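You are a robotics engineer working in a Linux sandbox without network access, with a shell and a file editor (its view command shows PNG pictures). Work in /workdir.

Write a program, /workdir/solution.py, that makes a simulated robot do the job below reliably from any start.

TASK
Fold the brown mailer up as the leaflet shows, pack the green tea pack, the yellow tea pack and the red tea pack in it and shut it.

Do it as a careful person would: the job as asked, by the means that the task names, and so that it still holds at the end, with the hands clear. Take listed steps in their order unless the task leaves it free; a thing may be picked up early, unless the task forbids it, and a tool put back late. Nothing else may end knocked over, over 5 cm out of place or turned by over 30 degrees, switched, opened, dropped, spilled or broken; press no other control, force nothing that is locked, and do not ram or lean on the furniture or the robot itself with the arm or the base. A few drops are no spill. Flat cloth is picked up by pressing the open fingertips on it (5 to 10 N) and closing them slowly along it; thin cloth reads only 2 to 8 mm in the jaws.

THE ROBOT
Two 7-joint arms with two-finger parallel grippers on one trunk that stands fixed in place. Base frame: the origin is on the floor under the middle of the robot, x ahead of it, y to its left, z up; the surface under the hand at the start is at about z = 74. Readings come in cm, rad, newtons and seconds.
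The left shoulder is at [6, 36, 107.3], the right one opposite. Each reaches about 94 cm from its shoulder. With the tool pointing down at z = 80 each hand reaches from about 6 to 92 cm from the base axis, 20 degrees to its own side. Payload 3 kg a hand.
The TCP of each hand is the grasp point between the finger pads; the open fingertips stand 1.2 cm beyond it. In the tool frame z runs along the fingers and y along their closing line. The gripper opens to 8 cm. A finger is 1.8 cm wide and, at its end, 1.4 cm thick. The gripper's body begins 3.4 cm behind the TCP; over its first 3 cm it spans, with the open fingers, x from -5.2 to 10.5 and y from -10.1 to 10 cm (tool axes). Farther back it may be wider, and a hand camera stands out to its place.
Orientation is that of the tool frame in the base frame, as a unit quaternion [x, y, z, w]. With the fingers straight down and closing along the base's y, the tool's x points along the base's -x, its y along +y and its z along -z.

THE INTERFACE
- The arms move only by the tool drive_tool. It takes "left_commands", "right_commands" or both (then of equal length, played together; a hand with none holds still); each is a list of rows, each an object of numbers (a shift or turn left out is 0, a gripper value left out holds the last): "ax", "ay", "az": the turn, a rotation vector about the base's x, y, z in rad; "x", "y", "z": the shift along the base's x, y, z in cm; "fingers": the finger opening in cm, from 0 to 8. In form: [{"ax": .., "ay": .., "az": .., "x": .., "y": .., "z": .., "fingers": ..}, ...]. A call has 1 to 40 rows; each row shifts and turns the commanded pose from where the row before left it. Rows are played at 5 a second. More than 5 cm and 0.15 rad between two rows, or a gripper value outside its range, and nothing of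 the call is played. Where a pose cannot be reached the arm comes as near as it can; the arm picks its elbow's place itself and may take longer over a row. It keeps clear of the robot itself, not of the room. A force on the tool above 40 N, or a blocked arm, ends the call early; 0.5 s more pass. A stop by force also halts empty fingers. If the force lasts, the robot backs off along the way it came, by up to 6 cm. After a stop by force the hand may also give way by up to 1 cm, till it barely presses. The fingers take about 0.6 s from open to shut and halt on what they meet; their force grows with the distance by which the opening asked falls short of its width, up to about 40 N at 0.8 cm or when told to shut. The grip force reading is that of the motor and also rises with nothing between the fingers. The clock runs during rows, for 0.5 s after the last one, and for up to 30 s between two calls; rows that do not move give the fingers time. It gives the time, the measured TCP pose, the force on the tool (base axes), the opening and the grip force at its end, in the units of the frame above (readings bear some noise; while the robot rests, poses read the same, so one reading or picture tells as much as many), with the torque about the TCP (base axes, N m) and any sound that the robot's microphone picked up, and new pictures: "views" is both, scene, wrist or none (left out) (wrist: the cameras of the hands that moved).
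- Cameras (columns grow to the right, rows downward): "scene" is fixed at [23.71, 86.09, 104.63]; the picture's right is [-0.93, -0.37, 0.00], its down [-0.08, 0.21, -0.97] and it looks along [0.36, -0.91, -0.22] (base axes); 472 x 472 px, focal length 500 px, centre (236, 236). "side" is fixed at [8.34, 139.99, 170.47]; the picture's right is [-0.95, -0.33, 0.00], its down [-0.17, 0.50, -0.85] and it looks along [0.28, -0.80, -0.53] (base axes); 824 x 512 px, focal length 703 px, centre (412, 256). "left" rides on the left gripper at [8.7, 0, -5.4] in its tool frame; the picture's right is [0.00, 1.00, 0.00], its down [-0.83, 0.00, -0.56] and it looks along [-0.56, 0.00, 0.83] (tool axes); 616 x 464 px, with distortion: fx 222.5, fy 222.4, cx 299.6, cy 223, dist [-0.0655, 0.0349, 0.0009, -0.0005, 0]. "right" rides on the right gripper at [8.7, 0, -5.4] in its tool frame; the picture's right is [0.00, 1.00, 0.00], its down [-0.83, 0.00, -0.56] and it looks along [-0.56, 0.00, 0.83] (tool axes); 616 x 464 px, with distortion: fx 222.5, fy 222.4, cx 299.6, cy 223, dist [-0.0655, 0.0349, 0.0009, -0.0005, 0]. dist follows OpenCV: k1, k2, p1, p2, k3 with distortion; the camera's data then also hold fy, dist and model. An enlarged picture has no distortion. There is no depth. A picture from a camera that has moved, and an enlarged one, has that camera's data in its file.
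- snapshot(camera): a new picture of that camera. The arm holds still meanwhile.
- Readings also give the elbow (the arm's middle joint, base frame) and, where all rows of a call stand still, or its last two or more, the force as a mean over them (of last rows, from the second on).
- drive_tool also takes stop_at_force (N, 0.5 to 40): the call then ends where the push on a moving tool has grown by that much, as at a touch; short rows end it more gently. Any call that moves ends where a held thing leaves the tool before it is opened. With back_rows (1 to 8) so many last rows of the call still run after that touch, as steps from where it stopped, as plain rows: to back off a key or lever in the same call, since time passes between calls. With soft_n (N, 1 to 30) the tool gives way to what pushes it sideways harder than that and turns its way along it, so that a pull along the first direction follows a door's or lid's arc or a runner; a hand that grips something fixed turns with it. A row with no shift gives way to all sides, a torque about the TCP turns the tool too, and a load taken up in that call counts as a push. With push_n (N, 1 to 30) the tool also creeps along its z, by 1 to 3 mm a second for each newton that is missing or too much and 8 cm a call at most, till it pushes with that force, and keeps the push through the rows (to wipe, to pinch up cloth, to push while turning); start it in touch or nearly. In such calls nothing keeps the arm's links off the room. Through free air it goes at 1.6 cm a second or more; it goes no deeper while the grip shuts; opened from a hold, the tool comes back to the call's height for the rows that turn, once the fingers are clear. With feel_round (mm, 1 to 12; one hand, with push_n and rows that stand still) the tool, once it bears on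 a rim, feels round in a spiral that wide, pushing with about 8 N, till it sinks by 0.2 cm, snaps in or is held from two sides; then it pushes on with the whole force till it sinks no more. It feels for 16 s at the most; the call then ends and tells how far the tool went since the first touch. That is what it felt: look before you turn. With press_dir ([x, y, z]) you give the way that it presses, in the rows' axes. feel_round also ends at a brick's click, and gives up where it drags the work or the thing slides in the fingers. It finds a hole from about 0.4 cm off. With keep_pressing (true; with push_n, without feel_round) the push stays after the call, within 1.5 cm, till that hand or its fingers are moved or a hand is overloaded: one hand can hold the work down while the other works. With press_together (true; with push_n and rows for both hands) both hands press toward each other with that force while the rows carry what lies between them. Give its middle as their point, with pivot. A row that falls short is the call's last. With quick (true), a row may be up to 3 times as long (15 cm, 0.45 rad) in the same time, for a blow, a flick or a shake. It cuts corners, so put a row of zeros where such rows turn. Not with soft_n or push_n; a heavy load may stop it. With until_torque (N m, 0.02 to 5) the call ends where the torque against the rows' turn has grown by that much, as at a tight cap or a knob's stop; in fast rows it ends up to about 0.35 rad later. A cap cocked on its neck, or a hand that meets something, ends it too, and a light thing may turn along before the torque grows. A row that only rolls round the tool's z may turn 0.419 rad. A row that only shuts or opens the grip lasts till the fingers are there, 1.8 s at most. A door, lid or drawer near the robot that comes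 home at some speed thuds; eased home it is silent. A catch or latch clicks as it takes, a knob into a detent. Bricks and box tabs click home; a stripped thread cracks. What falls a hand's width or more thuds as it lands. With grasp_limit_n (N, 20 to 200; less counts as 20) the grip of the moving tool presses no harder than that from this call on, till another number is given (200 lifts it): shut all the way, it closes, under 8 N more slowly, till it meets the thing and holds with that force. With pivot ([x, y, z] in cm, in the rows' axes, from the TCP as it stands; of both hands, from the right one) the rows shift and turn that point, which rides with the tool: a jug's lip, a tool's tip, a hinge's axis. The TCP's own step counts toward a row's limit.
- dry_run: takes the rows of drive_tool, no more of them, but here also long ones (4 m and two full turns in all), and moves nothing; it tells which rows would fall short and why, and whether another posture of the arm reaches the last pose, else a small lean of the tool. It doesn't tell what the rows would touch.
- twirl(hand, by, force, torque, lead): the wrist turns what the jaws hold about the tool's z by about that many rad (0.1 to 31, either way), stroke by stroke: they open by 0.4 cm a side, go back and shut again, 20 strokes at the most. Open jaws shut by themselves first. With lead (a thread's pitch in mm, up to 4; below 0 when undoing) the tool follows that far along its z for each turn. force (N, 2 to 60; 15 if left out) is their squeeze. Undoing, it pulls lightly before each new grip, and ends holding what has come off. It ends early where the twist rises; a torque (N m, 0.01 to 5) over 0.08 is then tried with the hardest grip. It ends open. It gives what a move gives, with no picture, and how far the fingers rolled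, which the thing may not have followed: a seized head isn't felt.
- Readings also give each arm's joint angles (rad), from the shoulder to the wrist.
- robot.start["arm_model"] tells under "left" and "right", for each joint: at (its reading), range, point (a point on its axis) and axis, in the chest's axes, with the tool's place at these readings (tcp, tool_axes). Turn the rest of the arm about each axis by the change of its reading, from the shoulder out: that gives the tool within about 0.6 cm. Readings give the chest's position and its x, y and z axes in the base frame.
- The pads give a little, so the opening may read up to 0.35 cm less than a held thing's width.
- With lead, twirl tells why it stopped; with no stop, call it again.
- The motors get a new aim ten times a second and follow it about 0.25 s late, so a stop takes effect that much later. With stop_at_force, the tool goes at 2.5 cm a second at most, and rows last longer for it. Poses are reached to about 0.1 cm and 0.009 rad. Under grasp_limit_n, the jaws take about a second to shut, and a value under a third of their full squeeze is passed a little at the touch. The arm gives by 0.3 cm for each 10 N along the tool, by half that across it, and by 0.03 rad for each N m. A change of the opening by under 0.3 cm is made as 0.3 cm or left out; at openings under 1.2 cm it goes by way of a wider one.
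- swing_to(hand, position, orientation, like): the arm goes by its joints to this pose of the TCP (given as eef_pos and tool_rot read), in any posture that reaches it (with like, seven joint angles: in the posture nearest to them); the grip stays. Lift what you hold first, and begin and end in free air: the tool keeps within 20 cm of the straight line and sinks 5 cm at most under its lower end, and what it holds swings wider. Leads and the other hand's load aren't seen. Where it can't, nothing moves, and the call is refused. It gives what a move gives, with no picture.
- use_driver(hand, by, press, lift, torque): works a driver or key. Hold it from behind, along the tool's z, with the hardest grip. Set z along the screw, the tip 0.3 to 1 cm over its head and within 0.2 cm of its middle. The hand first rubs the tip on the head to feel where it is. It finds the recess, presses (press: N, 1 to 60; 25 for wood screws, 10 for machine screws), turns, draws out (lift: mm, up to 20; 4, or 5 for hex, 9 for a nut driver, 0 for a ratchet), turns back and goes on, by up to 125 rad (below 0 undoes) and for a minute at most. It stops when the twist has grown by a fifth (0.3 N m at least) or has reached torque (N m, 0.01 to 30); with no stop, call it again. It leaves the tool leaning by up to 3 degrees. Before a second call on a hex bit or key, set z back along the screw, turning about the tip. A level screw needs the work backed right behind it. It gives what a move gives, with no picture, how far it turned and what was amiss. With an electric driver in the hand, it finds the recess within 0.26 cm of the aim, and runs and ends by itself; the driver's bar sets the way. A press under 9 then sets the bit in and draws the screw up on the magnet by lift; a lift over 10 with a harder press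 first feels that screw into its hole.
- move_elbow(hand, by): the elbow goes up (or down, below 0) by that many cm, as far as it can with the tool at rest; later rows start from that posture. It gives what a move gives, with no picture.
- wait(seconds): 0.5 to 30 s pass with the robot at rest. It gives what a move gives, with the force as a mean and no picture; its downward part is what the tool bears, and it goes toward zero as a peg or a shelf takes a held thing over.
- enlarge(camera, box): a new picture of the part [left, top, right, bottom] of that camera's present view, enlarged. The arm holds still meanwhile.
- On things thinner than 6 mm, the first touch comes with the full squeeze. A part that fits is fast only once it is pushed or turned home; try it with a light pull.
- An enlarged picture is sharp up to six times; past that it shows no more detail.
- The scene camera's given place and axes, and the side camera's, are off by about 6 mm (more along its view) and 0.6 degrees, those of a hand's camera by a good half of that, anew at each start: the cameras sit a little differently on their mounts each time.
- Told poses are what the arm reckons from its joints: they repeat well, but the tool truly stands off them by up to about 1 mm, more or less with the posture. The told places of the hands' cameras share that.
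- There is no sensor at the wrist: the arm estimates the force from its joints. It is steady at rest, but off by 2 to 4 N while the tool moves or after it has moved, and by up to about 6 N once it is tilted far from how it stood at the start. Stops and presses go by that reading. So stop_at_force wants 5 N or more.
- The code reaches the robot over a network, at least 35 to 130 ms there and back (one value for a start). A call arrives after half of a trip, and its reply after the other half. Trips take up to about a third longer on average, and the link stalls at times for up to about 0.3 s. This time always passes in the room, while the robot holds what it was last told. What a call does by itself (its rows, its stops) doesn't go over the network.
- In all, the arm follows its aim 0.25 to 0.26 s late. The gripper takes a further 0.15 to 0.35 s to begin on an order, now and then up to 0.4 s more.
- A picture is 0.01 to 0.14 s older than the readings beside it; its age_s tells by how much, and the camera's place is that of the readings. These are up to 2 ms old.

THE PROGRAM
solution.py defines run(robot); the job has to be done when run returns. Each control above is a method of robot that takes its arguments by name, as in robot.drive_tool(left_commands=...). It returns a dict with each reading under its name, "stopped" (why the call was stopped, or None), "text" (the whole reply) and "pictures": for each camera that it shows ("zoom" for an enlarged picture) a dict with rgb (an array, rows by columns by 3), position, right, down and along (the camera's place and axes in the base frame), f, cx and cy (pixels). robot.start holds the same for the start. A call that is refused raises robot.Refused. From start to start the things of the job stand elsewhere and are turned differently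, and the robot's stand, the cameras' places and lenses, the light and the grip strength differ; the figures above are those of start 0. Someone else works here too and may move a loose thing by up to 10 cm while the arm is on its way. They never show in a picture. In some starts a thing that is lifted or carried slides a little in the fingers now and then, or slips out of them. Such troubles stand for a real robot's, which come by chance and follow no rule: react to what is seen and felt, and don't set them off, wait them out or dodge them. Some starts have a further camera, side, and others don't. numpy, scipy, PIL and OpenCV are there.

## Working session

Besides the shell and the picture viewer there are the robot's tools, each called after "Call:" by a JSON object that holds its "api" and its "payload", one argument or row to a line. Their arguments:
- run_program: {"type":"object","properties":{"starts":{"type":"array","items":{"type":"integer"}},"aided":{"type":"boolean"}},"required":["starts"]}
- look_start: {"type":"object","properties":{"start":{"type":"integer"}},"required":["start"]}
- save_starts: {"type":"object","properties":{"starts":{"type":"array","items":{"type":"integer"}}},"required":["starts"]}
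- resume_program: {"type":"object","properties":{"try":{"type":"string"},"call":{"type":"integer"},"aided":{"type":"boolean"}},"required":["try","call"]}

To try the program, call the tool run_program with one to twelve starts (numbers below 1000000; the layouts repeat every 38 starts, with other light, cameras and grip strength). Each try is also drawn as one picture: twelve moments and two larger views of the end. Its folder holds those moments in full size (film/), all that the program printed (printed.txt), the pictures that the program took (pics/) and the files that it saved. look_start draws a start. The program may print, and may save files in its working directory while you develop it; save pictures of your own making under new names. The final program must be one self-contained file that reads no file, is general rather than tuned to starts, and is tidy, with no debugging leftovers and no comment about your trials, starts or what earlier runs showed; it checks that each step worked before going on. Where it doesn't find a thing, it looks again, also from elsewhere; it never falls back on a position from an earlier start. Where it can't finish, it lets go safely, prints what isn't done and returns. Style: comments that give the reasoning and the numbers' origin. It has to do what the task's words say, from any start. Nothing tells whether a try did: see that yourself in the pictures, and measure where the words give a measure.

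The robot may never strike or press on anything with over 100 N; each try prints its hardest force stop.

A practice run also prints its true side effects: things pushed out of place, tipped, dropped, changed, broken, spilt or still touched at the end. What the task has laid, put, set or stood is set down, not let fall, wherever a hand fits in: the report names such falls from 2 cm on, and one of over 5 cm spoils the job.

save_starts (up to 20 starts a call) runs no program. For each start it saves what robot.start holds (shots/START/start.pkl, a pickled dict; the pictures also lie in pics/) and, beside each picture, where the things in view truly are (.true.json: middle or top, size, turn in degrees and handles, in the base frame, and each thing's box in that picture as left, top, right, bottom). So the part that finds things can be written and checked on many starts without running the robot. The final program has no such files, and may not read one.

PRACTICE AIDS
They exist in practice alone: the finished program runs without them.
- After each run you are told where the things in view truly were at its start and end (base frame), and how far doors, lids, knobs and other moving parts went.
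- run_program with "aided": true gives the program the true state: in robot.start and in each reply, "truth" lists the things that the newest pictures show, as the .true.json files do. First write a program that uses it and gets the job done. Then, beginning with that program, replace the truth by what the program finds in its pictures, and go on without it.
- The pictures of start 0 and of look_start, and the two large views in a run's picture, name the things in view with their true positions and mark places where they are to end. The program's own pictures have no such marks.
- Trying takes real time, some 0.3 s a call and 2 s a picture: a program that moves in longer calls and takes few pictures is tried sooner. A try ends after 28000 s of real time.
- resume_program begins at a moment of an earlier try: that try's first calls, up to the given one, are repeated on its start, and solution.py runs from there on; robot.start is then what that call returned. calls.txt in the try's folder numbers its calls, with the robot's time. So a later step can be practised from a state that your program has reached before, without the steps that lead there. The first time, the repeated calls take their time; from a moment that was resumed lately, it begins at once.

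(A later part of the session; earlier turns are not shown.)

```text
truly, parts that move: brown mailer left wall top turns from 90 (shut) to 0 (open) degrees: 0 at the start, 0 to 99.4 on the way, 89 at the end; brown mailer left outer wall turns from 90 (shut) to 0 (open) degrees: -0 at the start, -0 to 90.5 on the way, 89.5 at the end; brown mailer left front ear turns from 90 (shut) to 0 (open) degrees: -0 at the start, -1 to 157.8 on the way, 89.5 at the end; brown mailer left inner wall turns from 90 (shut) to 0 (open) degrees: 0 at the start, 0 to 103.4 on the way, 90.3 at the end; brown mailer right front ear turns from 90 (shut) to 0 (open) degrees: -0 at the start, -0 to 158.4 on the way, 89.5 at the end; brown mailer left back ear turns from 90 (shut) to 0 (open) degrees: 0 at the start, 0 to 158.2 on the way, 89.5 at the end; brown mailer right inner wall turns from 90 (shut) to 0 (open) degrees: 0 at the start, 0 to 110.2 on the way, 91 at the end; brown mailer front wall turns from 90 (shut) to 0 (open) degrees: 0 at the start, -0.5 to 91.8 on the way, 89.2 at the end
The mailer is folded, packed and shut.

start 1039: the program ran to its end; ended at 946 s after 483 calls; force stops 0; side effects: none; picture: runs/152_start1039/film.png
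truly, at the start (base frame, cm): brown mailer middle [58.1, -1.9, 74.1], turned -85.0 degrees; green tea pack middle [57.3, 26.9, 75.5], turned 72.0 degrees; brown mailer inside top [58.5, -1.9, 74.3], turned -85.0 degrees; yellow tea pack middle [66.4, -37.1, 75.5], turned 53.0 degrees; red tea pack middle [78.6, -23.9, 75.5], turned 179.0 degrees; brown mailer left inner wall middle [56.5, 17.2, 74.1], turned to 0.0 degrees (shut 90.0, open 0.0); brown mailer left wall top middle [56.8, 14.0, 74.1], turned to 0.0 degrees (shut 90.0, open 0.0); brown mailer left outer wall middle [57.0, 10.8, 74.1], turned to -0.0 degrees (shut 90.0, open 0.0); brown mailer left front ear middle [48.4, 9.4, 74.1], turned to -0.0 degrees (shut 90.0, open 0.0); brown mailer right front ear middle [50.4, -14.7, 74.1], turned to -0.0 degrees (shut 90.0, open 0.0); brown mailer left back ear middle [65.7, 10.8, 74.1], turned to 0.0 degrees (shut 90.0, open 0.0); brown mailer right inner wall middle [59.6, -21.0, 74.1], turned to 0.0 degrees (shut 90.0, open 0.0); brown mailer right wall top middle [59.4, -17.9, 74.1], turned to 0.0 degrees (shut 90.0, open 0.0); brown mailer right outer wall middle [59.1, -14.6, 74.1], turned to -0.0 degrees (shut 90.0, open 0.0); brown mailer front wall middle [49.3, -2.6, 74.1], turned to 0.0 degrees (shut 90.0, open 0.0); brown mailer back wall middle [66.9, -1.2, 74.1], turned to -0.0 degrees (shut 90.0, open 0.0)
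truly, at the end (base frame, cm): brown mailer middle [54.7, -0.6, 74.1], turned -103.0 degrees; green tea pack middle [56.1, 5.1, 75.8], turned 78.0 degrees; brown mailer inside top [55.1, -0.7, 74.3], turned -103.0 degrees; yellow tea pack middle [55.0, 1.1, 75.8], turned 78.0 degrees; red tea pack middle [53.7, -4.6, 75.8], turned 78.0 degrees; brown mailer right wall top middle [52.6, -9.9, 80.0], turned to 87.8 degrees (shut 90.0, open 0.0); brown mailer left wall top middle [56.9, 8.6, 80.0], turned to 89.4 degrees (shut 90.0, open 0.0); brown mailer right outer wall middle [52.5, -10.2, 77.1], turned to 89.5 degrees (shut 90.0, open 0.0); brown mailer right lid wing middle [52.8, -9.0, 77.7], turned to 93.3 degrees (shut 90.0, open 0.0); brown mailer right inner wall middle [52.7, -9.6, 77.1], turned to 91.5 degrees (shut 90.0, open 0.0); brown mailer right back ear middle [55.7, -10.6, 76.9], turned to 89.5 degrees (shut 90.0, open 0.0); brown mailer right front ear middle [49.4, -9.2, 77.0], turned to 89.5 degrees (shut 90.0, open 0.0); brown mailer left front ear middle [53.6, 9.4, 77.0], turned to 89.5 degrees (shut 90.0, open 0.0); brown mailer left outer wall middle [56.9, 9.0, 77.1], turned to 89.5 degrees (shut 90.0, open 0.0); brown mailer left lid wing middle [56.6, 7.7, 77.7], turned to 92.5 degrees (shut 90.0, open 0.0); brown mailer left inner wall middle [56.8, 8.3, 77.1], turned to 89.9 degrees (shut 90.0, open 0.0)
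truly, parts that move: brown mailer left inner wall turns from 90 (shut) to 0 (open) degrees: 0 at the start, 0 to 108.1 on the way, 89.9 at the end; brown mailer left wall top turns from 90 (shut) to 0 (open) degrees: 0 at the start, 0 to 98.2 on the way, 89.4 at the end; brown mailer left outer wall turns from 90 (shut) to 0 (open) degrees: -0 at the start, -0 to 90.2 on the way, 89.5 at the end; brown mailer left front ear turns from 90 (shut) to 0 (open) degrees: -0 at the start, -0.7 to 158.1 on the way, 89.5 at the end; brown mailer right front ear turns from 90 (shut) to 0 (open) degrees: -0 at the start, -0 to 156.6 on the way, 89.5 at the end; brown mailer left back ear turns from 90 (shut) to 0 (open) degrees: 0 at the start, 0 to 159.3 on the way, 89.5 at the end; brown mailer right inner wall turns from 90 (shut) to 0 (open) degrees: 0 at the start, 0 to 111.6 on the way, 91.5 at the end; brown mailer right wall top turns from 90 (shut) to 0 (open) degrees: 0 at the start, 0 to 89.5 on the way, 87.8 at the end
Trying again, as stopped in row 3 (right hand): the held thing left the tool; the commanded pose is now the measured one.
The mailer is folded, packed and shut.

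start 1040: the program ran to its end; ended at 888 s after 454 calls; force stops 0; side effects: none; picture: runs/152_start1040/film.png
truly, at the start (base frame, cm): brown mailer middle [48.5, 5.3, 74.1], turned -79.0 degrees; green tea pack middle [55.4, 38.1, 75.5], turned 157.0 degrees; brown mailer inside top [48.9, 5.4, 74.3], turned -79.0 degrees; yellow tea pack middle [67.5, -29.4, 75.5], turned -40.0 degrees; red tea pack middle [49.3, -30.8, 75.5], turned -65.0 degrees; brown mailer right inner wall middle [52.3, -13.5, 74.1], turned to 0.0 degrees (shut 90.0, open 0.0); brown mailer right wall top middle [51.7, -10.4, 74.1], turned to 0.0 degrees (shut 90.0, open 0.0); brown mailer right outer wall middle [51.0, -7.2, 74.1], turned to -0.0 degrees (shut 90.0, open 0.0); brown mailer right front ear middle [42.4, -8.3, 74.1], turned to -0.0 degrees (shut 90.0, open 0.0); brown mailer right back ear middle [59.4, -4.9, 74.1], turned to 0.0 degrees (shut 90.0, open 0.0); brown mailer left lid wing middle [63.7, 19.3, 74.1], turned to 0.0 degrees (shut 90.0, open 0.0); brown mailer left back ear middle [54.7, 18.9, 74.1], turned to 0.0 degrees (shut 90.0, open 0.0); brown mailer right lid wing middle [67.9, -1.9, 74.1], turned to 0.0 degrees (shut 90.0, open 0.0); brown mailer front wall middle [39.9, 3.6, 74.1], turned to 0.0 degrees (shut 90.0, open 0.0); brown mailer left inner wall middle [44.8, 24.1, 74.1], turned to 0.0 degrees (shut 90.0, open 0.0); brown mailer lid middle [65.7, 8.7, 74.1], turned to -0.0 degrees (shut 90.0, open 0.0)
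truly, at the end (base frame, cm): brown mailer middle [53.7, -1.1, 74.1], turned -106.0 degrees; green tea pack middle [55.4, 4.4, 75.8], turned -107.0 degrees; brown mailer inside top [54.1, -1.2, 74.3], turned -106.0 degrees; yellow tea pack middle [54.5, 0.5, 75.8], turned -107.0 degrees; red tea pack middle [52.8, -5.2, 75.8], turned -107.0 degrees; brown mailer right wall top middle [51.1, -10.2, 80.0], turned to 88.4 degrees (shut 90.0, open 0.0); brown mailer right outer wall middle [51.0, -10.5, 77.1], turned to 89.5 degrees (shut 90.0, open 0.0); brown mailer left wall top middle [56.4, 8.1, 80.0], turned to 88.9 degrees (shut 90.0, open 0.0); brown mailer right back ear middle [54.2, -11.1, 76.9], turned to 89.5 degrees (shut 90.0, open 0.0); brown mailer right lid wing middle [51.3, -9.3, 77.6], turned to 92.4 degrees (shut 90.0, open 0.0); brown mailer right inner wall middle [51.2, -9.9, 77.1], turned to 90.9 degrees (shut 90.0, open 0.0); brown mailer right front ear middle [47.9, -9.3, 77.0], turned to 89.5 degrees (shut 90.0, open 0.0); brown mailer left front ear middle [53.2, 9.0, 77.0], turned to 89.5 degrees (shut 90.0, open 0.0); brown mailer left outer wall middle [56.5, 8.4, 77.1], turned to 89.5 degrees (shut 90.0, open 0.0); brown mailer left lid wing middle [56.2, 7.2, 77.6], turned to 92.1 degrees (shut 90.0, open 0.0); brown mailer left inner wall middle [56.3, 7.7, 77.1], turned to 90.4 degrees (shut 90.0, open 0.0)
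truly, parts that move: brown mailer right inner wall turns from 90 (shut) to 0 (open) degrees: 0 at the start, 0 to 112.1 on the way, 90.9 at the end; brown mailer right wall top turns from 90 (shut) to 0 (open) degrees: 0 at the start, 0 to 89.9 on the way, 88.4 at the end; brown mailer right outer wall turns from 90 (shut) to 0 (open) degrees: -0 at the start, -0 to 90.3 on the way, 89.5 at the end; brown mailer right front ear turns from 90 (shut) to 0 (open) degrees: -0 at the start, -0 to 155.7 on the way, 89.5 at the end; brown mailer right back ear turns from 90 (shut) to 0 (open) degrees: 0 at the start, 0 to 156.7 on the way, 89.5 at the end; brown mailer left lid wing turns from 90 (shut) to 0 (open) degrees: 0 at the start, 0 to 157.4 on the way, 92.1 at the end; brown mailer left back ear turns from 90 (shut) to 0 (open) degrees: 0 at the start, 0 to 158.1 on the way, 89.5 at the end; brown mailer right lid wing turns from 90 (shut) to 0 (open) degrees: 0 at the start, 0 to 157.9 on the way, 92.4 at the end
Trying again, as stopped in row 6 (left hand): the held thing left the tool; the commanded pose is now the measured one.
The mailer is folded, packed and shut.

start 1041: the program ran to its end; ended at 874 s after 434 calls; force stops 0; side effects: none; picture: runs/152_start1041/film.png
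truly, at the start (base frame, cm): brown mailer middle [47.0, -11.9, 74.1], turned -61.0 degrees; green tea pack middle [62.5, 20.8, 75.5], turned -22.0 degrees; brown mailer inside top [47.4, -11.8, 74.3], turned -61.0 degrees; yellow tea pack middle [49.7, -44.4, 75.5], turned 116.0 degrees; red tea pack middle [64.1, -38.6, 75.5], turned 160.0 degrees; brown mailer right front ear middle [45.3, -26.7, 74.1], turned to -0.0 degrees (shut 90.0, open 0.0); brown mailer right inner wall middle [56.3, -28.7, 74.1], turned to 0.0 degrees (shut 90.0, open 0.0); brown mailer right wall top middle [54.7, -25.9, 74.1], turned to 0.0 degrees (shut 90.0, open 0.0); brown mailer right outer wall middle [53.2, -23.1, 74.1], turned to -0.0 degrees (shut 90.0, open 0.0); brown mailer left inner wall middle [37.8, 4.8, 74.1], turned to 0.0 degrees (shut 90.0, open 0.0); brown mailer left wall top middle [39.3, 2.1, 74.1], turned to 0.0 degrees (shut 90.0, open 0.0); brown mailer left outer wall middle [40.9, -0.8, 74.1], turned to -0.0 degrees (shut 90.0, open 0.0); brown mailer left back ear middle [48.8, 2.8, 74.1], turned to 0.0 degrees (shut 90.0, open 0.0); brown mailer left front ear middle [33.6, -5.5, 74.1], turned to -0.0 degrees (shut 90.0, open 0.0); brown mailer front wall middle [39.3, -16.2, 74.1], turned to 0.0 degrees (shut 90.0, open 0.0); brown mailer right back ear middle [60.5, -18.4, 74.1], turned to 0.0 degrees (shut 90.0, open 0.0)
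truly, at the end (base frame, cm): brown mailer middle [53.7, -0.3, 74.1], turned -103.0 degrees; green tea pack middle [55.1, 5.3, 75.8], turned 76.0 degrees; brown mailer inside top [54.1, -0.4, 74.3], turned -103.0 degrees; yellow tea pack middle [54.0, 1.3, 75.8], turned 77.0 degrees; red tea pack middle [52.4, -4.3, 75.8], turned 76.0 degrees; brown mailer right wall top middle [51.5, -9.5, 80.0], turned to 88.6 degrees (shut 90.0, open 0.0); brown mailer left wall top middle [55.9, 9.0, 80.0], turned to 88.0 degrees (shut 90.0, open 0.0); brown mailer right outer wall middle [51.4, -9.9, 77.1], turned to 89.5 degrees (shut 90.0, open 0.0); brown mailer left front ear middle [52.7, 9.7, 77.0], turned to 89.5 degrees (shut 90.0, open 0.0); brown mailer right back ear middle [54.6, -10.3, 76.9], turned to 89.5 degrees (shut 90.0, open 0.0); brown mailer right lid wing middle [51.7, -8.6, 77.6], turned to 92.6 degrees (shut 90.0, open 0.0); brown mailer right inner wall middle [51.6, -9.2, 77.1], turned to 90.7 degrees (shut 90.0, open 0.0); brown mailer right front ear middle [48.3, -8.8, 77.0], turned to 89.5 degrees (shut 90.0, open 0.0); brown mailer left outer wall middle [56.0, 9.3, 77.1], turned to 89.5 degrees (shut 90.0, open 0.0); brown mailer left lid wing middle [55.7, 8.2, 77.6], turned to 90.5 degrees (shut 90.0, open 0.0); brown mailer left inner wall middle [55.8, 8.6, 77.1], turned to 91.3 degrees (shut 90.0, open 0.0)
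truly, parts that move: brown mailer right front ear turns from 90 (shut) to 0 (open) degrees: -0 at the start, -0 to 155.7 on the way, 89.5 at the end; brown mailer right inner wall turns from 90 (shut) to 0 (open) degrees: 0 at the start, 0 to 109 on the way, 90.7 at the end; brown mailer right wall top turns from 90 (shut) to 0 (open) degrees: 0 at the start, 0 to 90.3 on the way, 88.6 at the end; brown mailer right outer wall turns from 90 (shut) to 0 (open) degrees: -0 at the start, -0 to 90 on the way, 89.5 at the end; brown mailer left inner wall turns from 90 (shut) to 0 (open) degrees: 0 at the start, 0 to 108.3 on the way, 91.3 at the end; brown mailer left wall top turns from 90 (shut) to 0 (open) degrees: 0 at the start, 0 to 89.1 on the way, 88 at the end; brown mailer left outer wall turns from 90 (shut) to 0 (open) degrees: -0 at the start, -0 to 90 on the way, 89.5 at the end; brown mailer left back ear turns from 90 (shut) to 0 (open) degrees: 0 at the start, 0 to 158.1 on the way, 89.5 at the end
The mailer is folded, packed and shut.

start 1042: the program ran to its end; ended at 934 s after 451 calls; force stops 0; side effects: none; picture: runs/152_start1042/film.png
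truly, at the start (base frame, cm): brown mailer middle [58.0, -5.7, 74.1], turned 42.0 degrees; green tea pack middle [60.2, 28.7, 75.5], turned -18.0 degrees; brown mailer inside top [57.8, -5.4, 74.3], turned 42.0 degrees; yellow tea pack middle [47.9, -35.2, 75.5], turned 132.0 degrees; red tea pack middle [61.1, -38.3, 75.5], turned 17.0 degrees; brown mailer right lid wing middle [54.4, 14.6, 74.1], turned to 0.0 degrees (shut 90.0, open 0.0); brown mailer right back ear middle [61.2, 8.9, 74.1], turned to 0.0 degrees (shut 90.0, open 0.0); brown mailer lid middle [46.4, 7.3, 74.1], turned to -0.0 degrees (shut 90.0, open 0.0); brown mailer left front ear middle [54.8, -20.2, 74.1], turned to -0.0 degrees (shut 90.0, open 0.0); brown mailer back wall middle [52.1, 0.9, 74.1], turned to -0.0 degrees (shut 90.0, open 0.0); brown mailer left inner wall middle [43.8, -18.5, 74.1], turned to 0.0 degrees (shut 90.0, open 0.0); brown mailer tuck flap middle [40.8, 13.5, 74.1], turned to -0.0 degrees (shut 90.0, open 0.0); brown mailer left wall top middle [46.1, -16.4, 74.1], turned to 0.0 degrees (shut 90.0, open 0.0); brown mailer left outer wall middle [48.5, -14.2, 74.1], turned to -0.0 degrees (shut 90.0, open 0.0); brown mailer right outer wall middle [67.5, 2.8, 74.1], turned to -0.0 degrees (shut 90.0, open 0.0); brown mailer right wall top middle [69.9, 5.0, 74.1], turned to 0.0 degrees (shut 90.0, open 0.0)
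truly, at the end (base frame, cm): brown mailer middle [54.1, -0.1, 74.1], turned -106.0 degrees; green tea pack middle [56.0, 5.1, 75.8], turned 74.0 degrees; brown mailer inside top [54.4, -0.2, 74.3], turned -106.0 degrees; yellow tea pack middle [54.3, 1.4, 75.8], turned 74.0 degrees; red tea pack middle [53.0, -4.1, 75.8], turned -106.0 degrees; brown mailer right wall top middle [51.5, -9.2, 80.0], turned to 88.3 degrees (shut 90.0, open 0.0); brown mailer left wall top middle [56.6, 9.1, 80.0], turned to 88.9 degrees (shut 90.0, open 0.0); brown mailer right outer wall middle [51.4, -9.6, 77.1], turned to 89.5 degrees (shut 90.0, open 0.0); brown mailer left front ear middle [53.4, 10.0, 76.9], turned to 89.5 degrees (shut 90.0, open 0.0); brown mailer right lid wing middle [51.7, -8.4, 77.8], turned to 92.0 degrees (shut 90.0, open 0.0); brown mailer right back ear middle [54.6, -10.1, 76.9], turned to 89.5 degrees (shut 90.0, open 0.0); brown mailer right inner wall middle [51.6, -8.9, 77.1], turned to 91.0 degrees (shut 90.0, open 0.0); brown mailer right front ear middle [48.3, -8.3, 76.9], turned to 89.5 degrees (shut 90.0, open 0.0); brown mailer left outer wall middle [56.7, 9.4, 77.1], turned to 89.5 degrees (shut 90.0, open 0.0); brown mailer left lid wing middle [56.3, 8.2, 77.8], turned to 92.8 degrees (shut 90.0, open 0.0); brown mailer left inner wall middle [56.5, 8.7, 77.1], turned to 90.4 degrees (shut 90.0, open 0.0)
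truly, parts that move: brown mailer right lid wing turns from 90 (shut) to 0 (open) degrees: 0 at the start, 0 to 157.2 on the way, 92 at the end; brown mailer right back ear turns from 90 (shut) to 0 (open) degrees: 0 at the start, 0 to 157 on the way, 89.5 at the end; brown mailer lid turns from 90 (shut) to 0 (open) degrees: -0 at the start, -1.6 to 89.5 on the way, 89.5 at the end; brown mailer left front ear turns from 90 (shut) to 0 (open) degrees: -0 at the start, -1.2 to 157.4 on the way, 89.5 at the end; brown mailer back wall turns from 90 (shut) to 0 (open) degrees: -0 at the start, -0.1 to 91.3 on the way, 91 at the end; brown mailer left inner wall turns from 90 (shut) to 0 (open) degrees: 0 at the start, 0 to 107.2 on the way, 90.4 at the end; brown mailer tuck flap turns from 90 (shut) to 0 (open) degrees: -0 at the start, -0.4 to 112 on the way, 90.1 at the end; brown mailer left wall top turns from 90 (shut) to 0 (open) degrees: 0 at the start, 0 to 92.4 on the way, 88.9 at the end
The mailer is folded, packed and shut.

start 1043: the program ran to its end; ended at 1076 s after 553 calls; force stops 0; side effects: none; picture: runs/152_start1043/film.png
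truly, at the start (base frame, cm): brown mailer middle [50.2, 6.8, 74.1], turned -86.0 degrees; green tea pack middle [48.0, 37.8, 75.5], turned -171.0 degrees; brown mailer inside top [50.6, 6.8, 74.3], turned -86.0 degrees; yellow tea pack middle [64.1, -25.7, 75.5], turned 89.0 degrees; red tea pack middle [67.5, -16.0, 75.5], turned -171.0 degrees; brown mailer left back ear middle [58.0, 19.4, 74.1], turned to 0.0 degrees (shut 90.0, open 0.0); brown mailer left lid wing middle [67.0, 18.8, 74.1], turned to 0.0 degrees (shut 90.0, open 0.0); brown mailer left inner wall middle [48.9, 25.9, 74.1], turned to 0.0 degrees (shut 90.0, open 0.0); brown mailer left wall top middle [49.1, 22.7, 74.1], turned to 0.0 degrees (shut 90.0, open 0.0); brown mailer left outer wall middle [49.3, 19.5, 74.1], turned to -0.0 degrees (shut 90.0, open 0.0); brown mailer right inner wall middle [51.6, -12.4, 74.1], turned to 0.0 degrees (shut 90.0, open 0.0); brown mailer right wall top middle [51.4, -9.2, 74.1], turned to 0.0 degrees (shut 90.0, open 0.0); brown mailer lid middle [67.6, 8.0, 74.1], turned to -0.0 degrees (shut 90.0, open 0.0); brown mailer back wall middle [59.0, 7.4, 74.1], turned to -0.0 degrees (shut 90.0, open 0.0); brown mailer left front ear middle [40.7, 18.2, 74.1], turned to -0.0 degrees (shut 90.0, open 0.0); brown mailer right back ear middle [59.7, -4.7, 74.1], turned to 0.0 degrees (shut 90.0, open 0.0)
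truly, at the end (base frame, cm): brown mailer middle [53.5, -0.6, 74.1], turned -104.0 degrees; green tea pack middle [54.9, 5.1, 75.8], turned -104.0 degrees; yellow tea pack middle [53.8, 1.3, 75.8], turned 76.0 degrees; red tea pack middle [52.5, -4.5, 75.8], turned 76.0 degrees; brown mailer right wall top middle [51.2, -9.8, 80.0], turned to 88.9 degrees (shut 90.0, open 0.0); brown mailer left wall top middle [55.8, 8.7, 80.0], turned to 88.5 degrees (shut 90.0, open 0.0); brown mailer right outer wall middle [51.1, -10.1, 77.1], turned to 89.5 degrees (shut 90.0, open 0.0); brown mailer right lid wing middle [51.3, -8.8, 77.8], turned to 93.5 degrees (shut 90.0, open 0.0); brown mailer right back ear middle [54.3, -10.6, 76.9], turned to 89.5 degrees (shut 90.0, open 0.0); brown mailer right inner wall middle [51.3, -9.4, 77.1], turned to 90.4 degrees (shut 90.0, open 0.0); brown mailer left front ear middle [52.6, 9.5, 77.0], turned to 89.5 degrees (shut 90.0, open 0.0); brown mailer left outer wall middle [55.9, 9.0, 77.1], turned to 89.5 degrees (shut 90.0, open 0.0); brown mailer left lid wing middle [55.5, 7.8, 77.8], turned to 91.9 degrees (shut 90.0, open 0.0); brown mailer left inner wall middle [55.7, 8.3, 77.1], turned to 90.7 degrees (shut 90.0, open 0.0); brown mailer left back ear middle [58.9, 7.9, 76.9], turned to 89.5 degrees (shut 90.0, open 0.0); brown mailer lid middle [53.5, -0.6, 79.9], turned to 89.2 degrees (shut 90.0, open 0.0)
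truly, parts that move: brown mailer left back ear turns from 90 (shut) to 0 (open) degrees: 0 at the start, 0 to 159.2 on the way, 89.5 at the end; brown mailer left lid wing turns from 90 (shut) to 0 (open) degrees: 0 at the start, 0 to 157 on the way, 91.9 at the end; brown mailer left inner wall turns from 90 (shut) to 0 (open) degrees: 0 at the start, 0 to 110.4 on the way, 90.7 at the end; brown mailer left wall top turns from 90 (shut) to 0 (open) degrees: 0 at the start, 0 to 98 on the way, 88.5 at the end; brown mailer left outer wall turns from 90 (shut) to 0 (open) degrees: -0 at the start, -0 to 90 on the way, 89.5 at the end; brown mailer right inner wall turns from 90 (shut) to 0 (open) degrees: 0 at the start, 0 to 110.7 on the way, 90.4 at the end; brown mailer right wall top turns from 90 (shut) to 0 (open) degrees: 0 at the start, 0 to 99.1 on the way, 88.9 at the end; brown mailer lid turns from 90 (shut) to 0 (open) degrees: -0 at the start, -1.5 to 89.2 on the way, 89.2 at the end
Trying again, as stopped in row 3 (left hand): the held thing left the tool; the commanded pose is now the measured one.
Trying again, as the right hand has not got the yellow pack by its middle.
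Trying again, as stopped in row 5 (right hand): the held thing left the tool; the commanded pose is now the measured one.
Trying again, as stopped in row 12 (right hand): the held thing left the tool; the commanded pose is now the measured one.
The mailer is folded, packed and shut.

start 1044: the program ran to its end; ended at 918 s after 460 calls; force stops 0; side effects: none; picture: runs/152_start1044/film.png
truly, at the start (base frame, cm): brown mailer middle [55.4, -2.9, 74.1], turned -88.0 degrees; green tea pack middle [71.9, 24.2, 75.5], turned -17.0 degrees; brown mailer inside top [55.8, -2.9, 74.3], turned -88.0 degrees; yellow tea pack middle [80.5, -32.2, 75.5], turned 80.0 degrees; red tea pack middle [70.2, -40.5, 75.5], turned 92.0 degrees; brown mailer left lid wing middle [72.5, 8.5, 74.1], turned to 0.0 degrees (shut 90.0, open 0.0); brown mailer left back ear middle [63.6, 9.5, 74.1], turned to 0.0 degrees (shut 90.0, open 0.0); brown mailer left wall top middle [54.8, 13.0, 74.1], turned to 0.0 degrees (shut 90.0, open 0.0); brown mailer left outer wall middle [54.9, 9.8, 74.1], turned to -0.0 degrees (shut 90.0, open 0.0); brown mailer left inner wall middle [54.7, 16.2, 74.1], turned to 0.0 degrees (shut 90.0, open 0.0); brown mailer lid middle [72.8, -2.3, 74.1], turned to -0.0 degrees (shut 90.0, open 0.0); brown mailer back wall middle [64.2, -2.6, 74.1], turned to -0.0 degrees (shut 90.0, open 0.0); brown mailer tuck flap middle [81.1, -2.0, 74.1], turned to -0.0 degrees (shut 90.0, open 0.0); leaflet middle [96.1, 2.4, 87.3], turned -85.0 degrees; brown mailer left front ear middle [46.3, 8.9, 74.1], turned to -0.0 degrees (shut 90.0, open 0.0); brown mailer right lid wing middle [73.3, -13.1, 74.1], turned to 0.0 degrees (shut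 90.0, open 0.0)
truly, at the end (base frame, cm): brown mailer middle [52.9, 0.1, 74.1], turned -104.0 degrees; green tea pack middle [54.3, 6.0, 75.8], turned 76.0 degrees; brown mailer inside top [53.3, 0.0, 74.3], turned -104.0 degrees; yellow tea pack middle [53.3, 2.0, 75.8], turned 76.0 degrees; red tea pack middle [51.8, -3.8, 75.8], turned 76.0 degrees; brown mailer right wall top middle [50.7, -9.1, 80.0], turned to 88.7 degrees (shut 90.0, open 0.0); brown mailer left wall top middle [55.2, 9.4, 80.0], turned to 89.5 degrees (shut 90.0, open 0.0); brown mailer left front ear middle [51.9, 10.2, 77.0], turned to 89.5 degrees (shut 90.0, open 0.0); brown mailer right outer wall middle [50.6, -9.4, 77.1], turned to 89.5 degrees (shut 90.0, open 0.0); brown mailer right back ear middle [53.8, -9.9, 76.9], turned to 89.5 degrees (shut 90.0, open 0.0); brown mailer right lid wing middle [50.9, -8.2, 77.6], turned to 92.9 degrees (shut 90.0, open 0.0); brown mailer right inner wall middle [50.8, -8.7, 77.1], turned to 90.6 degrees (shut 90.0, open 0.0); brown mailer left outer wall middle [55.3, 9.7, 77.1], turned to 89.5 degrees (shut 90.0, open 0.0); brown mailer left lid wing middle [55.0, 8.5, 77.6], turned to 92.1 degrees (shut 90.0, open 0.0); brown mailer left inner wall middle [55.1, 9.0, 77.1], turned to 89.8 degrees (shut 90.0, open 0.0); brown mailer right front ear middle [47.4, -8.3, 77.0], turned to 89.5 degrees (shut 90.0, open 0.0)
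truly, parts that move: brown mailer left lid wing turns from 90 (shut) to 0 (open) degrees: 0 at the start, 0 to 157.3 on the way, 92.1 at the end; brown mailer left back ear turns from 90 (shut) to 0 (open) degrees: 0 at the start, 0 to 158.5 on the way, 89.5 at the end; brown mailer left wall top turns from 90 (shut) to 0 (open) degrees: 0 at the start, -0.1 to 98.2 on the way, 89.5 at the end; brown mailer left outer wall turns from 90 (shut) to 0 (open) degrees: -0 at the start, -0 to 90.3 on the way, 89.5 at the end; brown mailer left inner wall turns from 90 (shut) to 0 (open) degrees: 0 at the start, 0 to 99.9 on the way, 89.8 at the end; brown mailer lid turns from 90 (shut) to 0 (open) degrees: -0 at the start, -1.2 to 90.6 on the way, 90.6 at the end; brown mailer back wall turns from 90 (shut) to 0 (open) degrees: -0 at the start, -0 to 91.3 on the way, 91.1 at the end; brown mailer tuck flap turns from 90 (shut) to 0 (open) degrees: -0 at the start, -0.5 to 111 on the way, 89 at the end
Trying again, as stopped in row 3 (left hand): the held thing left the tool; the commanded pose is now the measured one.
The mailer is folded, packed and shut.

start 1045: the program ran to its end; ended at 899 s after 450 calls; force stops 0; side effects: none; picture: runs/152_start1045/film.png
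truly, at the start (base frame, cm): brown mailer middle [55.9, 17.3, 74.1], turned -164.0 degrees; green tea pack middle [57.4, 39.3, 75.5], turned 122.0 degrees; brown mailer inside top [56.0, 16.9, 74.3], turned -164.0 degrees; yellow tea pack middle [64.3, -35.4, 75.5], turned 2.0 degrees; red tea pack middle [51.2, -23.9, 75.5], turned 66.0 degrees; brown mailer front wall middle [53.5, 25.7, 74.1], turned to 0.0 degrees (shut 90.0, open 0.0); brown mailer left front ear middle [65.1, 29.0, 74.1], turned to -0.0 degrees (shut 90.0, open 0.0); brown mailer right front ear middle [41.8, 22.3, 74.1], turned to -0.0 degrees (shut 90.0, open 0.0); brown mailer left outer wall middle [68.1, 20.8, 74.1], turned to -0.0 degrees (shut 90.0, open 0.0); brown mailer left wall top middle [71.2, 21.7, 74.1], turned to 0.0 degrees (shut 90.0, open 0.0); brown mailer right outer wall middle [43.6, 13.8, 74.1], turned to -0.0 degrees (shut 90.0, open 0.0); brown mailer back wall middle [58.3, 8.8, 74.1], turned to -0.0 degrees (shut 90.0, open 0.0); brown mailer left inner wall middle [74.3, 22.6, 74.1], turned to 0.0 degrees (shut 90.0, open 0.0); brown mailer right wall top middle [40.5, 12.9, 74.1], turned to 0.0 degrees (shut 90.0, open 0.0); brown mailer left back ear middle [69.9, 12.3, 74.1], turned to 0.0 degrees (shut 90.0, open 0.0); brown mailer right back ear middle [46.6, 5.6, 74.1], turned to 0.0 degrees (shut 90.0, open 0.0)
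truly, at the end (base frame, cm): brown mailer middle [54.1, -0.2, 74.1], turned -104.0 degrees; green tea pack middle [55.1, 5.6, 75.8], turned 76.0 degrees; brown mailer inside top [54.4, -0.3, 74.3], turned -104.0 degrees; yellow tea pack middle [54.0, 1.7, 75.8], turned -104.0 degrees; red tea pack middle [52.5, -4.1, 75.8], turned 76.0 degrees; brown mailer right wall top middle [51.7, -9.4, 80.0], turned to 87.6 degrees (shut 90.0, open 0.0); brown mailer left wall top middle [56.4, 9.1, 80.0], turned to 89.2 degrees (shut 90.0, open 0.0); brown mailer right outer wall middle [51.6, -9.7, 77.1], turned to 89.5 degrees (shut 90.0, open 0.0); brown mailer right lid wing middle [51.8, -8.4, 77.9], turned to 93.6 degrees (shut 90.0, open 0.0); brown mailer right back ear middle [54.8, -10.2, 76.9], turned to 89.5 degrees (shut 90.0, open 0.0); brown mailer left front ear middle [53.2, 9.9, 77.0], turned to 89.5 degrees (shut 90.0, open 0.0); brown mailer right inner wall middle [51.8, -9.0, 77.1], turned to 91.7 degrees (shut 90.0, open 0.0); brown mailer right front ear middle [48.5, -8.5, 77.0], turned to 89.5 degrees (shut 90.0, open 0.0); brown mailer left lid wing middle [56.1, 8.2, 77.9], turned to 91.2 degrees (shut 90.0, open 0.0); brown mailer left outer wall middle [56.5, 9.4, 77.1], turned to 89.5 degrees (shut 90.0, open 0.0); brown mailer left inner wall middle [56.3, 8.7, 77.1], turned to 90.1 degrees (shut 90.0, open 0.0)
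truly, parts that move: brown mailer front wall turns from 90 (shut) to 0 (open) degrees: 0 at the start, -0.1 to 91.8 on the way, 89.3 at the end; brown mailer left front ear turns from 90 (shut) to 0 (open) degrees: -0 at the start, -0.6 to 159.1 on the way, 89.5 at the end; brown mailer right front ear turns from 90 (shut) to 0 (open) degrees: -0 at the start, -0 to 154.6 on the way, 89.5 at the end; brown mailer left outer wall turns from 90 (shut) to 0 (open) degrees: -0 at the start, -0 to 90.1 on the way, 89.5 at the end; brown mailer left wall top turns from 90 (shut) to 0 (open) degrees: 0 at the start, 0 to 98.2 on the way, 89.2 at the end; brown mailer right outer wall turns from 90 (shut) to 0 (open) degrees: -0 at the start, -0 to 90.3 on the way, 89.5 at the end; brown mailer back wall turns from 90 (shut) to 0 (open) degrees: -0 at the start, -0.2 to 91.3 on the way, 91.1 at the end; brown mailer left inner wall turns from 90 (shut) to 0 (open) degrees: 0 at the start, 0 to 109.5 on the way, 90.1 at the end
The mailer is folded, packed and shut.

start 1046: the program ran to its end; ended at 899 s after 432 calls; force stops 0; side effects: none; picture: runs/152_start1046/film.png
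truly, at the start (base frame, cm): brown mailer middle [55.3, 1.6, 74.1], turned -79.0 degrees; green tea pack middle [69.2, 38.8, 75.5], turned 112.0 degrees; brown mailer inside top [55.7, 1.7, 74.3], turned -79.0 degrees; yellow tea pack middle [62.2, -33.7, 75.5], turned 123.0 degrees; red tea pack middle [49.3, -26.9, 75.5], turned -174.0 degrees; brown mailer left inner wall middle [51.5, 20.4, 74.1], turned to 0.0 degrees (shut 90.0, open 0.0); brown mailer left wall top middle [52.1, 17.3, 74.1], turned to 0.0 degrees (shut 90.0, open 0.0); brown mailer left outer wall middle [52.8, 14.1, 74.1], turned to -0.0 degrees (shut 90.0, open 0.0); brown mailer left front ear middle [44.4, 11.7, 74.1], turned to -0.0 degrees (shut 90.0, open 0.0); brown mailer left back ear middle [61.4, 15.1, 74.1], turned to 0.0 degrees (shut 90.0, open 0.0); brown mailer front wall middle [46.7, -0.1, 74.1], turned to 0.0 degrees (shut 90.0, open 0.0); brown mailer left lid wing middle [70.4, 15.6, 74.1], turned to 0.0 degrees (shut 90.0, open 0.0); brown mailer back wall middle [63.9, 3.3, 74.1], turned to -0.0 degrees (shut 90.0, open 0.0); brown mailer right front ear middle [49.2, -12.0, 74.1], turned to -0.0 degrees (shut 90.0, open 0.0); brown mailer right inner wall middle [59.0, -17.2, 74.1], turned to 0.0 degrees (shut 90.0, open 0.0); brown mailer right wall top middle [58.4, -14.1, 74.1], turned to 0.0 degrees (shut 90.0, open 0.0)
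truly, at the end (base frame, cm): brown mailer middle [54.0, -1.0, 74.1], turned -103.0 degrees; green tea pack middle [55.3, 4.7, 75.8], turned 77.0 degrees; brown mailer inside top [54.4, -1.1, 74.3], turned -103.0 degrees; yellow tea pack middle [54.2, 0.8, 75.8], turned 77.0 degrees; red tea pack middle [52.9, -5.1, 75.8], turned 77.0 degrees; brown mailer right wall top middle [51.8, -10.3, 80.0], turned to 89.3 degrees (shut 90.0, open 0.0); brown mailer left wall top middle [56.2, 8.2, 80.0], turned to 88.7 degrees (shut 90.0, open 0.0); brown mailer right outer wall middle [51.7, -10.6, 77.1], turned to 89.5 degrees (shut 90.0, open 0.0); brown mailer right lid wing middle [51.9, -9.4, 77.7], turned to 92.0 degrees (shut 90.0, open 0.0); brown mailer right back ear middle [54.9, -11.0, 76.9], turned to 89.5 degrees (shut 90.0, open 0.0); brown mailer right inner wall middle [51.9, -9.9, 77.1], turned to 90.0 degrees (shut 90.0, open 0.0); brown mailer right front ear middle [48.6, -9.5, 77.0], turned to 89.5 degrees (shut 90.0, open 0.0); brown mailer left front ear middle [53.0, 9.0, 77.0], turned to 89.5 degrees (shut 90.0, open 0.0); brown mailer left outer wall middle [56.3, 8.6, 77.1], turned to 89.5 degrees (shut 90.0, open 0.0); brown mailer left lid wing middle [56.0, 7.3, 77.7], turned to 93.2 degrees (shut 90.0, open 0.0); brown mailer left inner wall middle [56.1, 7.9, 77.1], turned to 90.6 degrees (shut 90.0, open 0.0)
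truly, parts that move: brown mailer left inner wall turns from 90 (shut) to 0 (open) degrees: 0 at the start, 0 to 107.3 on the way, 90.6 at the end; brown mailer left wall top turns from 90 (shut) to 0 (open) degrees: 0 at the start, 0 to 99.3 on the way, 88.7 at the end; brown mailer left outer wall turns from 90 (shut) to 0 (open) degrees: -0 at the start, -0 to 90.5 on the way, 89.5 at the end; brown mailer left front ear turns from 90 (shut) to 0 (open) degrees: -0 at the start, -0.7 to 157.3 on the way, 89.5 at the end; brown mailer left back ear turns from 90 (shut) to 0 (open) degrees: 0 at the start, 0 to 158.5 on the way, 89.5 at the end; brown mailer front wall turns from 90 (shut) to 0 (open) degrees: 0 at the start, 0 to 91.7 on the way, 89.1 at the end; brown mailer left lid wing turns from 90 (shut) to 0 (open) degrees: 0 at the start, 0 to 159 on the way, 93.2 at the end; brown mailer back wall turns from 90 (shut) to 0 (open) degrees: -0 at the start, -0 to 91.3 on the way, 91.3 at the end
The mailer is folded, packed and shut.

start 1047: the program ran to its end; ended at 961 s after 484 calls; force stops 0; side effects: none; picture: runs/152_start1047/film.png
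truly, at the start (base frame, cm): brown mailer middle [50.9, 2.2, 74.1], turned -85.0 degrees; green tea pack middle [63.6, 34.4, 75.5], turned 176.0 degrees; brown mailer inside top [51.3, 2.2, 74.3], turned -85.0 degrees; yellow tea pack middle [56.8, -32.9, 75.5], turned 111.0 degrees; red tea pack middle [71.9, -18.0, 75.5], turned -33.0 degrees; brown mailer left inner wall middle [49.4, 21.3, 74.1], turned to 0.0 degrees (shut 90.0, open 0.0); brown mailer left wall top middle [49.7, 18.1, 74.1], turned to 0.0 degrees (shut 90.0, open 0.0); brown mailer left outer wall middle [49.9, 14.9, 74.1], turned to -0.0 degrees (shut 90.0, open 0.0); brown mailer left back ear middle [58.6, 14.9, 74.1], turned to 0.0 degrees (shut 90.0, open 0.0); brown mailer left front ear middle [41.3, 13.6, 74.1], turned to -0.0 degrees (shut 90.0, open 0.0); brown mailer right inner wall middle [52.4, -16.9, 74.1], turned to 0.0 degrees (shut 90.0, open 0.0); brown mailer right back ear middle [60.5, -9.2, 74.1], turned to 0.0 degrees (shut 90.0, open 0.0); brown mailer right wall top middle [52.2, -13.8, 74.1], turned to 0.0 degrees (shut 90.0, open 0.0); brown mailer left lid wing middle [67.6, 14.3, 74.1], turned to 0.0 degrees (shut 90.0, open 0.0); brown mailer right lid wing middle [69.3, -7.3, 74.1], turned to 0.0 degrees (shut 90.0, open 0.0); brown mailer right outer wall middle [51.9, -10.5, 74.1], turned to -0.0 degrees (shut 90.0, open 0.0)
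truly, at the end (base frame, cm): brown mailer middle [54.1, -1.6, 74.1], turned -106.0 degrees; green tea pack middle [55.7, 4.0, 75.8], turned -106.0 degrees; brown mailer inside top [54.5, -1.7, 74.3], turned -106.0 degrees; yellow tea pack middle [54.5, 0.1, 75.8], turned 74.0 degrees; red tea pack middle [52.6, -5.5, 75.8], turned -106.0 degrees; brown mailer right wall top middle [51.5, -10.7, 80.0], turned to 88.0 degrees (shut 90.0, open 0.0); brown mailer right outer wall middle [51.4, -11.0, 77.1], turned to 89.5 degrees (shut 90.0, open 0.0); brown mailer right lid wing middle [51.7, -9.8, 77.7], turned to 92.2 degrees (shut 90.0, open 0.0); brown mailer right back ear middle [54.6, -11.6, 76.9], turned to 89.5 degrees (shut 90.0, open 0.0); brown mailer right inner wall middle [51.6, -10.4, 77.1], turned to 91.3 degrees (shut 90.0, open 0.0); brown mailer left wall top middle [56.7, 7.6, 80.0], turned to 88.8 degrees (shut 90.0, open 0.0); brown mailer right front ear middle [48.3, -9.8, 77.0], turned to 89.5 degrees (shut 90.0, open 0.0); brown mailer left front ear middle [53.5, 8.5, 77.0], turned to 89.5 degrees (shut 90.0, open 0.0); brown mailer left outer wall middle [56.8, 7.9, 77.1], turned to 89.5 degrees (shut 90.0, open 0.0); brown mailer left lid wing middle [56.4, 6.7, 77.7], turned to 94.1 degrees (shut 90.0, open 0.0); brown mailer left inner wall middle [56.6, 7.2, 77.1], turned to 90.5 degrees (shut 90.0, open 0.0)
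truly, parts that move: brown mailer left inner wall turns from 90 (shut) to 0 (open) degrees: 0 at the start, 0 to 107.5 on the way, 90.5 at the end; brown mailer left wall top turns from 90 (shut) to 0 (open) degrees: 0 at the start, 0 to 99.4 on the way, 88.8 at the end; brown mailer left outer wall turns from 90 (shut) to 0 (open) degrees: -0 at the start, -0 to 90.4 on the way, 89.5 at the end; brown mailer left back ear turns from 90 (shut) to 0 (open) degrees: 0 at the start, 0 to 156.9 on the way, 89.5 at the end; brown mailer left front ear turns from 90 (shut) to 0 (open) degrees: -0 at the start, -0.7 to 157.4 on the way, 89.5 at the end; brown mailer right inner wall turns from 90 (shut) to 0 (open) degrees: 0 at the start, 0 to 111.7 on the way, 91.3 at the end; brown mailer right back ear turns from 90 (shut) to 0 (open) degrees: 0 at the start, 0 to 157.3 on the way, 89.5 at the end; brown mailer right wall top turns from 90 (shut) to 0 (open) degrees: 0 at the start, 0 to 90 on the way, 88 at the end
Trying again, as stopped in row 5 (right hand): the held thing left the tool; the commanded pose is now the measured one.
Trying again, as stopped in row 13 (right hand): the force on the tool changed by as much as was asked; the commanded pose now lies on the row's line, as far along as the tool got.
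The mailer is folded, packed and shut.
```

```bash
cd /workdir && cmp solution.py old/c17/solution.py && echo same && python ends.py 152 && ls -la m1.png && wc solution.py
```

```text
same
-rw-r--r-- 1 agent agent 1684987 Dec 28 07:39 m1.png
 1500  9497 70539 solution.py
```

View /workdir/m1.png

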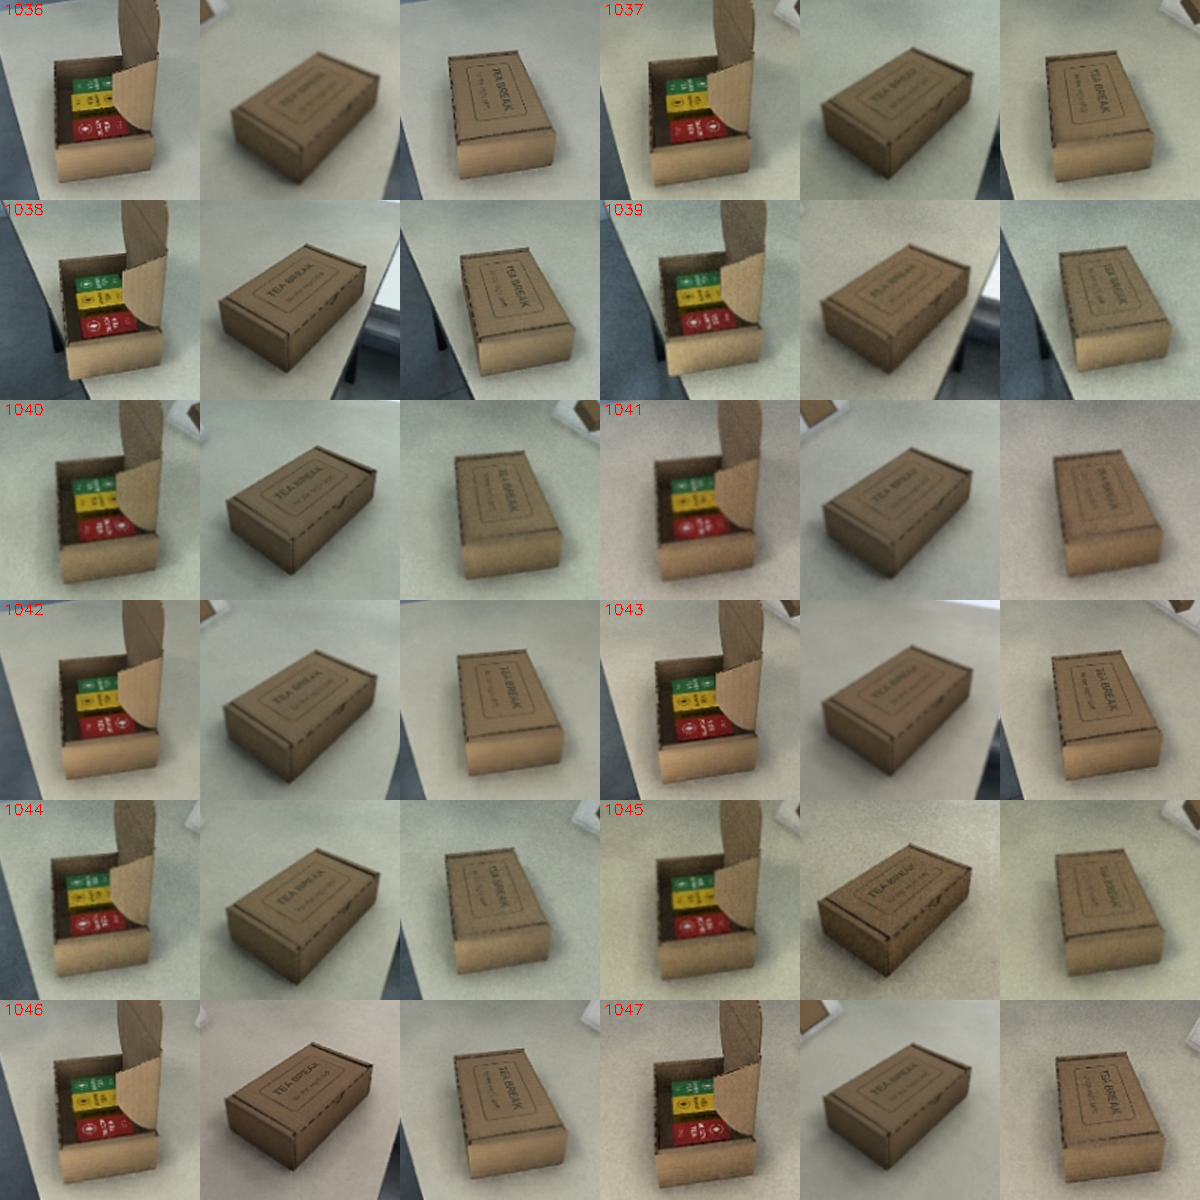

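```bash
cd /workdir && cat runs/152_start1047/printed.txt; echo ----; cat runs/152_start1043/printed.txt; echo ----; cut -c1-220 runs/152_start1047/calls.txt | sed -n 1,200p | grep -n -i -E "stop|left the" ; ls runs/152_start1047 runs/152_start1047/pics | head -100
```

```text
Trying again, as stopped in row 5 (right hand): the held thing left the tool; the commanded pose is now the measured one.
Trying again, as stopped in row 13 (right hand): the force on the tool changed by as much as was asked; the commanded pose now lies on the row's line, as far along as the tool got.
The mailer is folded, packed and shut.
----
Trying again, as stopped in row 3 (left hand): the held thing left the tool; the commanded pose is now the measured one.
Trying again, as the right hand has not got the yellow pack by its middle.
Trying again, as stopped in row 5 (right hand): the held thing left the tool; the commanded pose is now the measured one.
Trying again, as stopped in row 12 (right hand): the held thing left the tool; the commanded pose is now the measured one.
The mailer is folded, packed and shut.
----
runs/152_start1047:
calls.txt
film
film.png
pics
printed.txt
solution.py

runs/152_start1047/pics:
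000_left.json
000_left.png
000_right.json
000_right.png
000_scene.json
000_scene.png
000_side.json
000_side.png
003_left.json
003_left.png
004_right.json
004_right.png
007_left.json
007_left.png
008_right.json
008_right.png
010_left.json
010_left.png
011_right.json
011_right.png
015_left.json
015_left.png
016_right.json
016_right.png
020_right.json
020_right.png
025_right.json
025_right.png
037_left.json
037_left.png
038_right.json
038_right.png
043_left.json
043_left.png
044_right.json
044_right.png
046_left.json
046_left.png
047_right.json
047_right.png
069_left.json
069_left.png
070_right.json
070_right.png
075_left.json
075_left.png
077_left.json
077_left.png
090_left.json
090_left.png
091_right.json
091_right.png
096_left.json
096_left.png
097_right.json
097_right.png
099_left.json
099_left.png
100_right.json
100_right.png
120_left.json
120_left.png
121_right.json
121_right.png
126_right.json
126_right.png
127_left.json
127_left.png
129_right.json
129_right.png
130_left.json
130_left.png
149_left.json
149_left.png
150_right.json
150_right.png
156_right.json
156_right.png
158_right.json
158_right.png
192_right.json
192_right.png
203_right.json
203_right.png
243_left.json
243_left.png
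254_left.json
254_left.png
273_left.json
273_left.png
274_right.json
```

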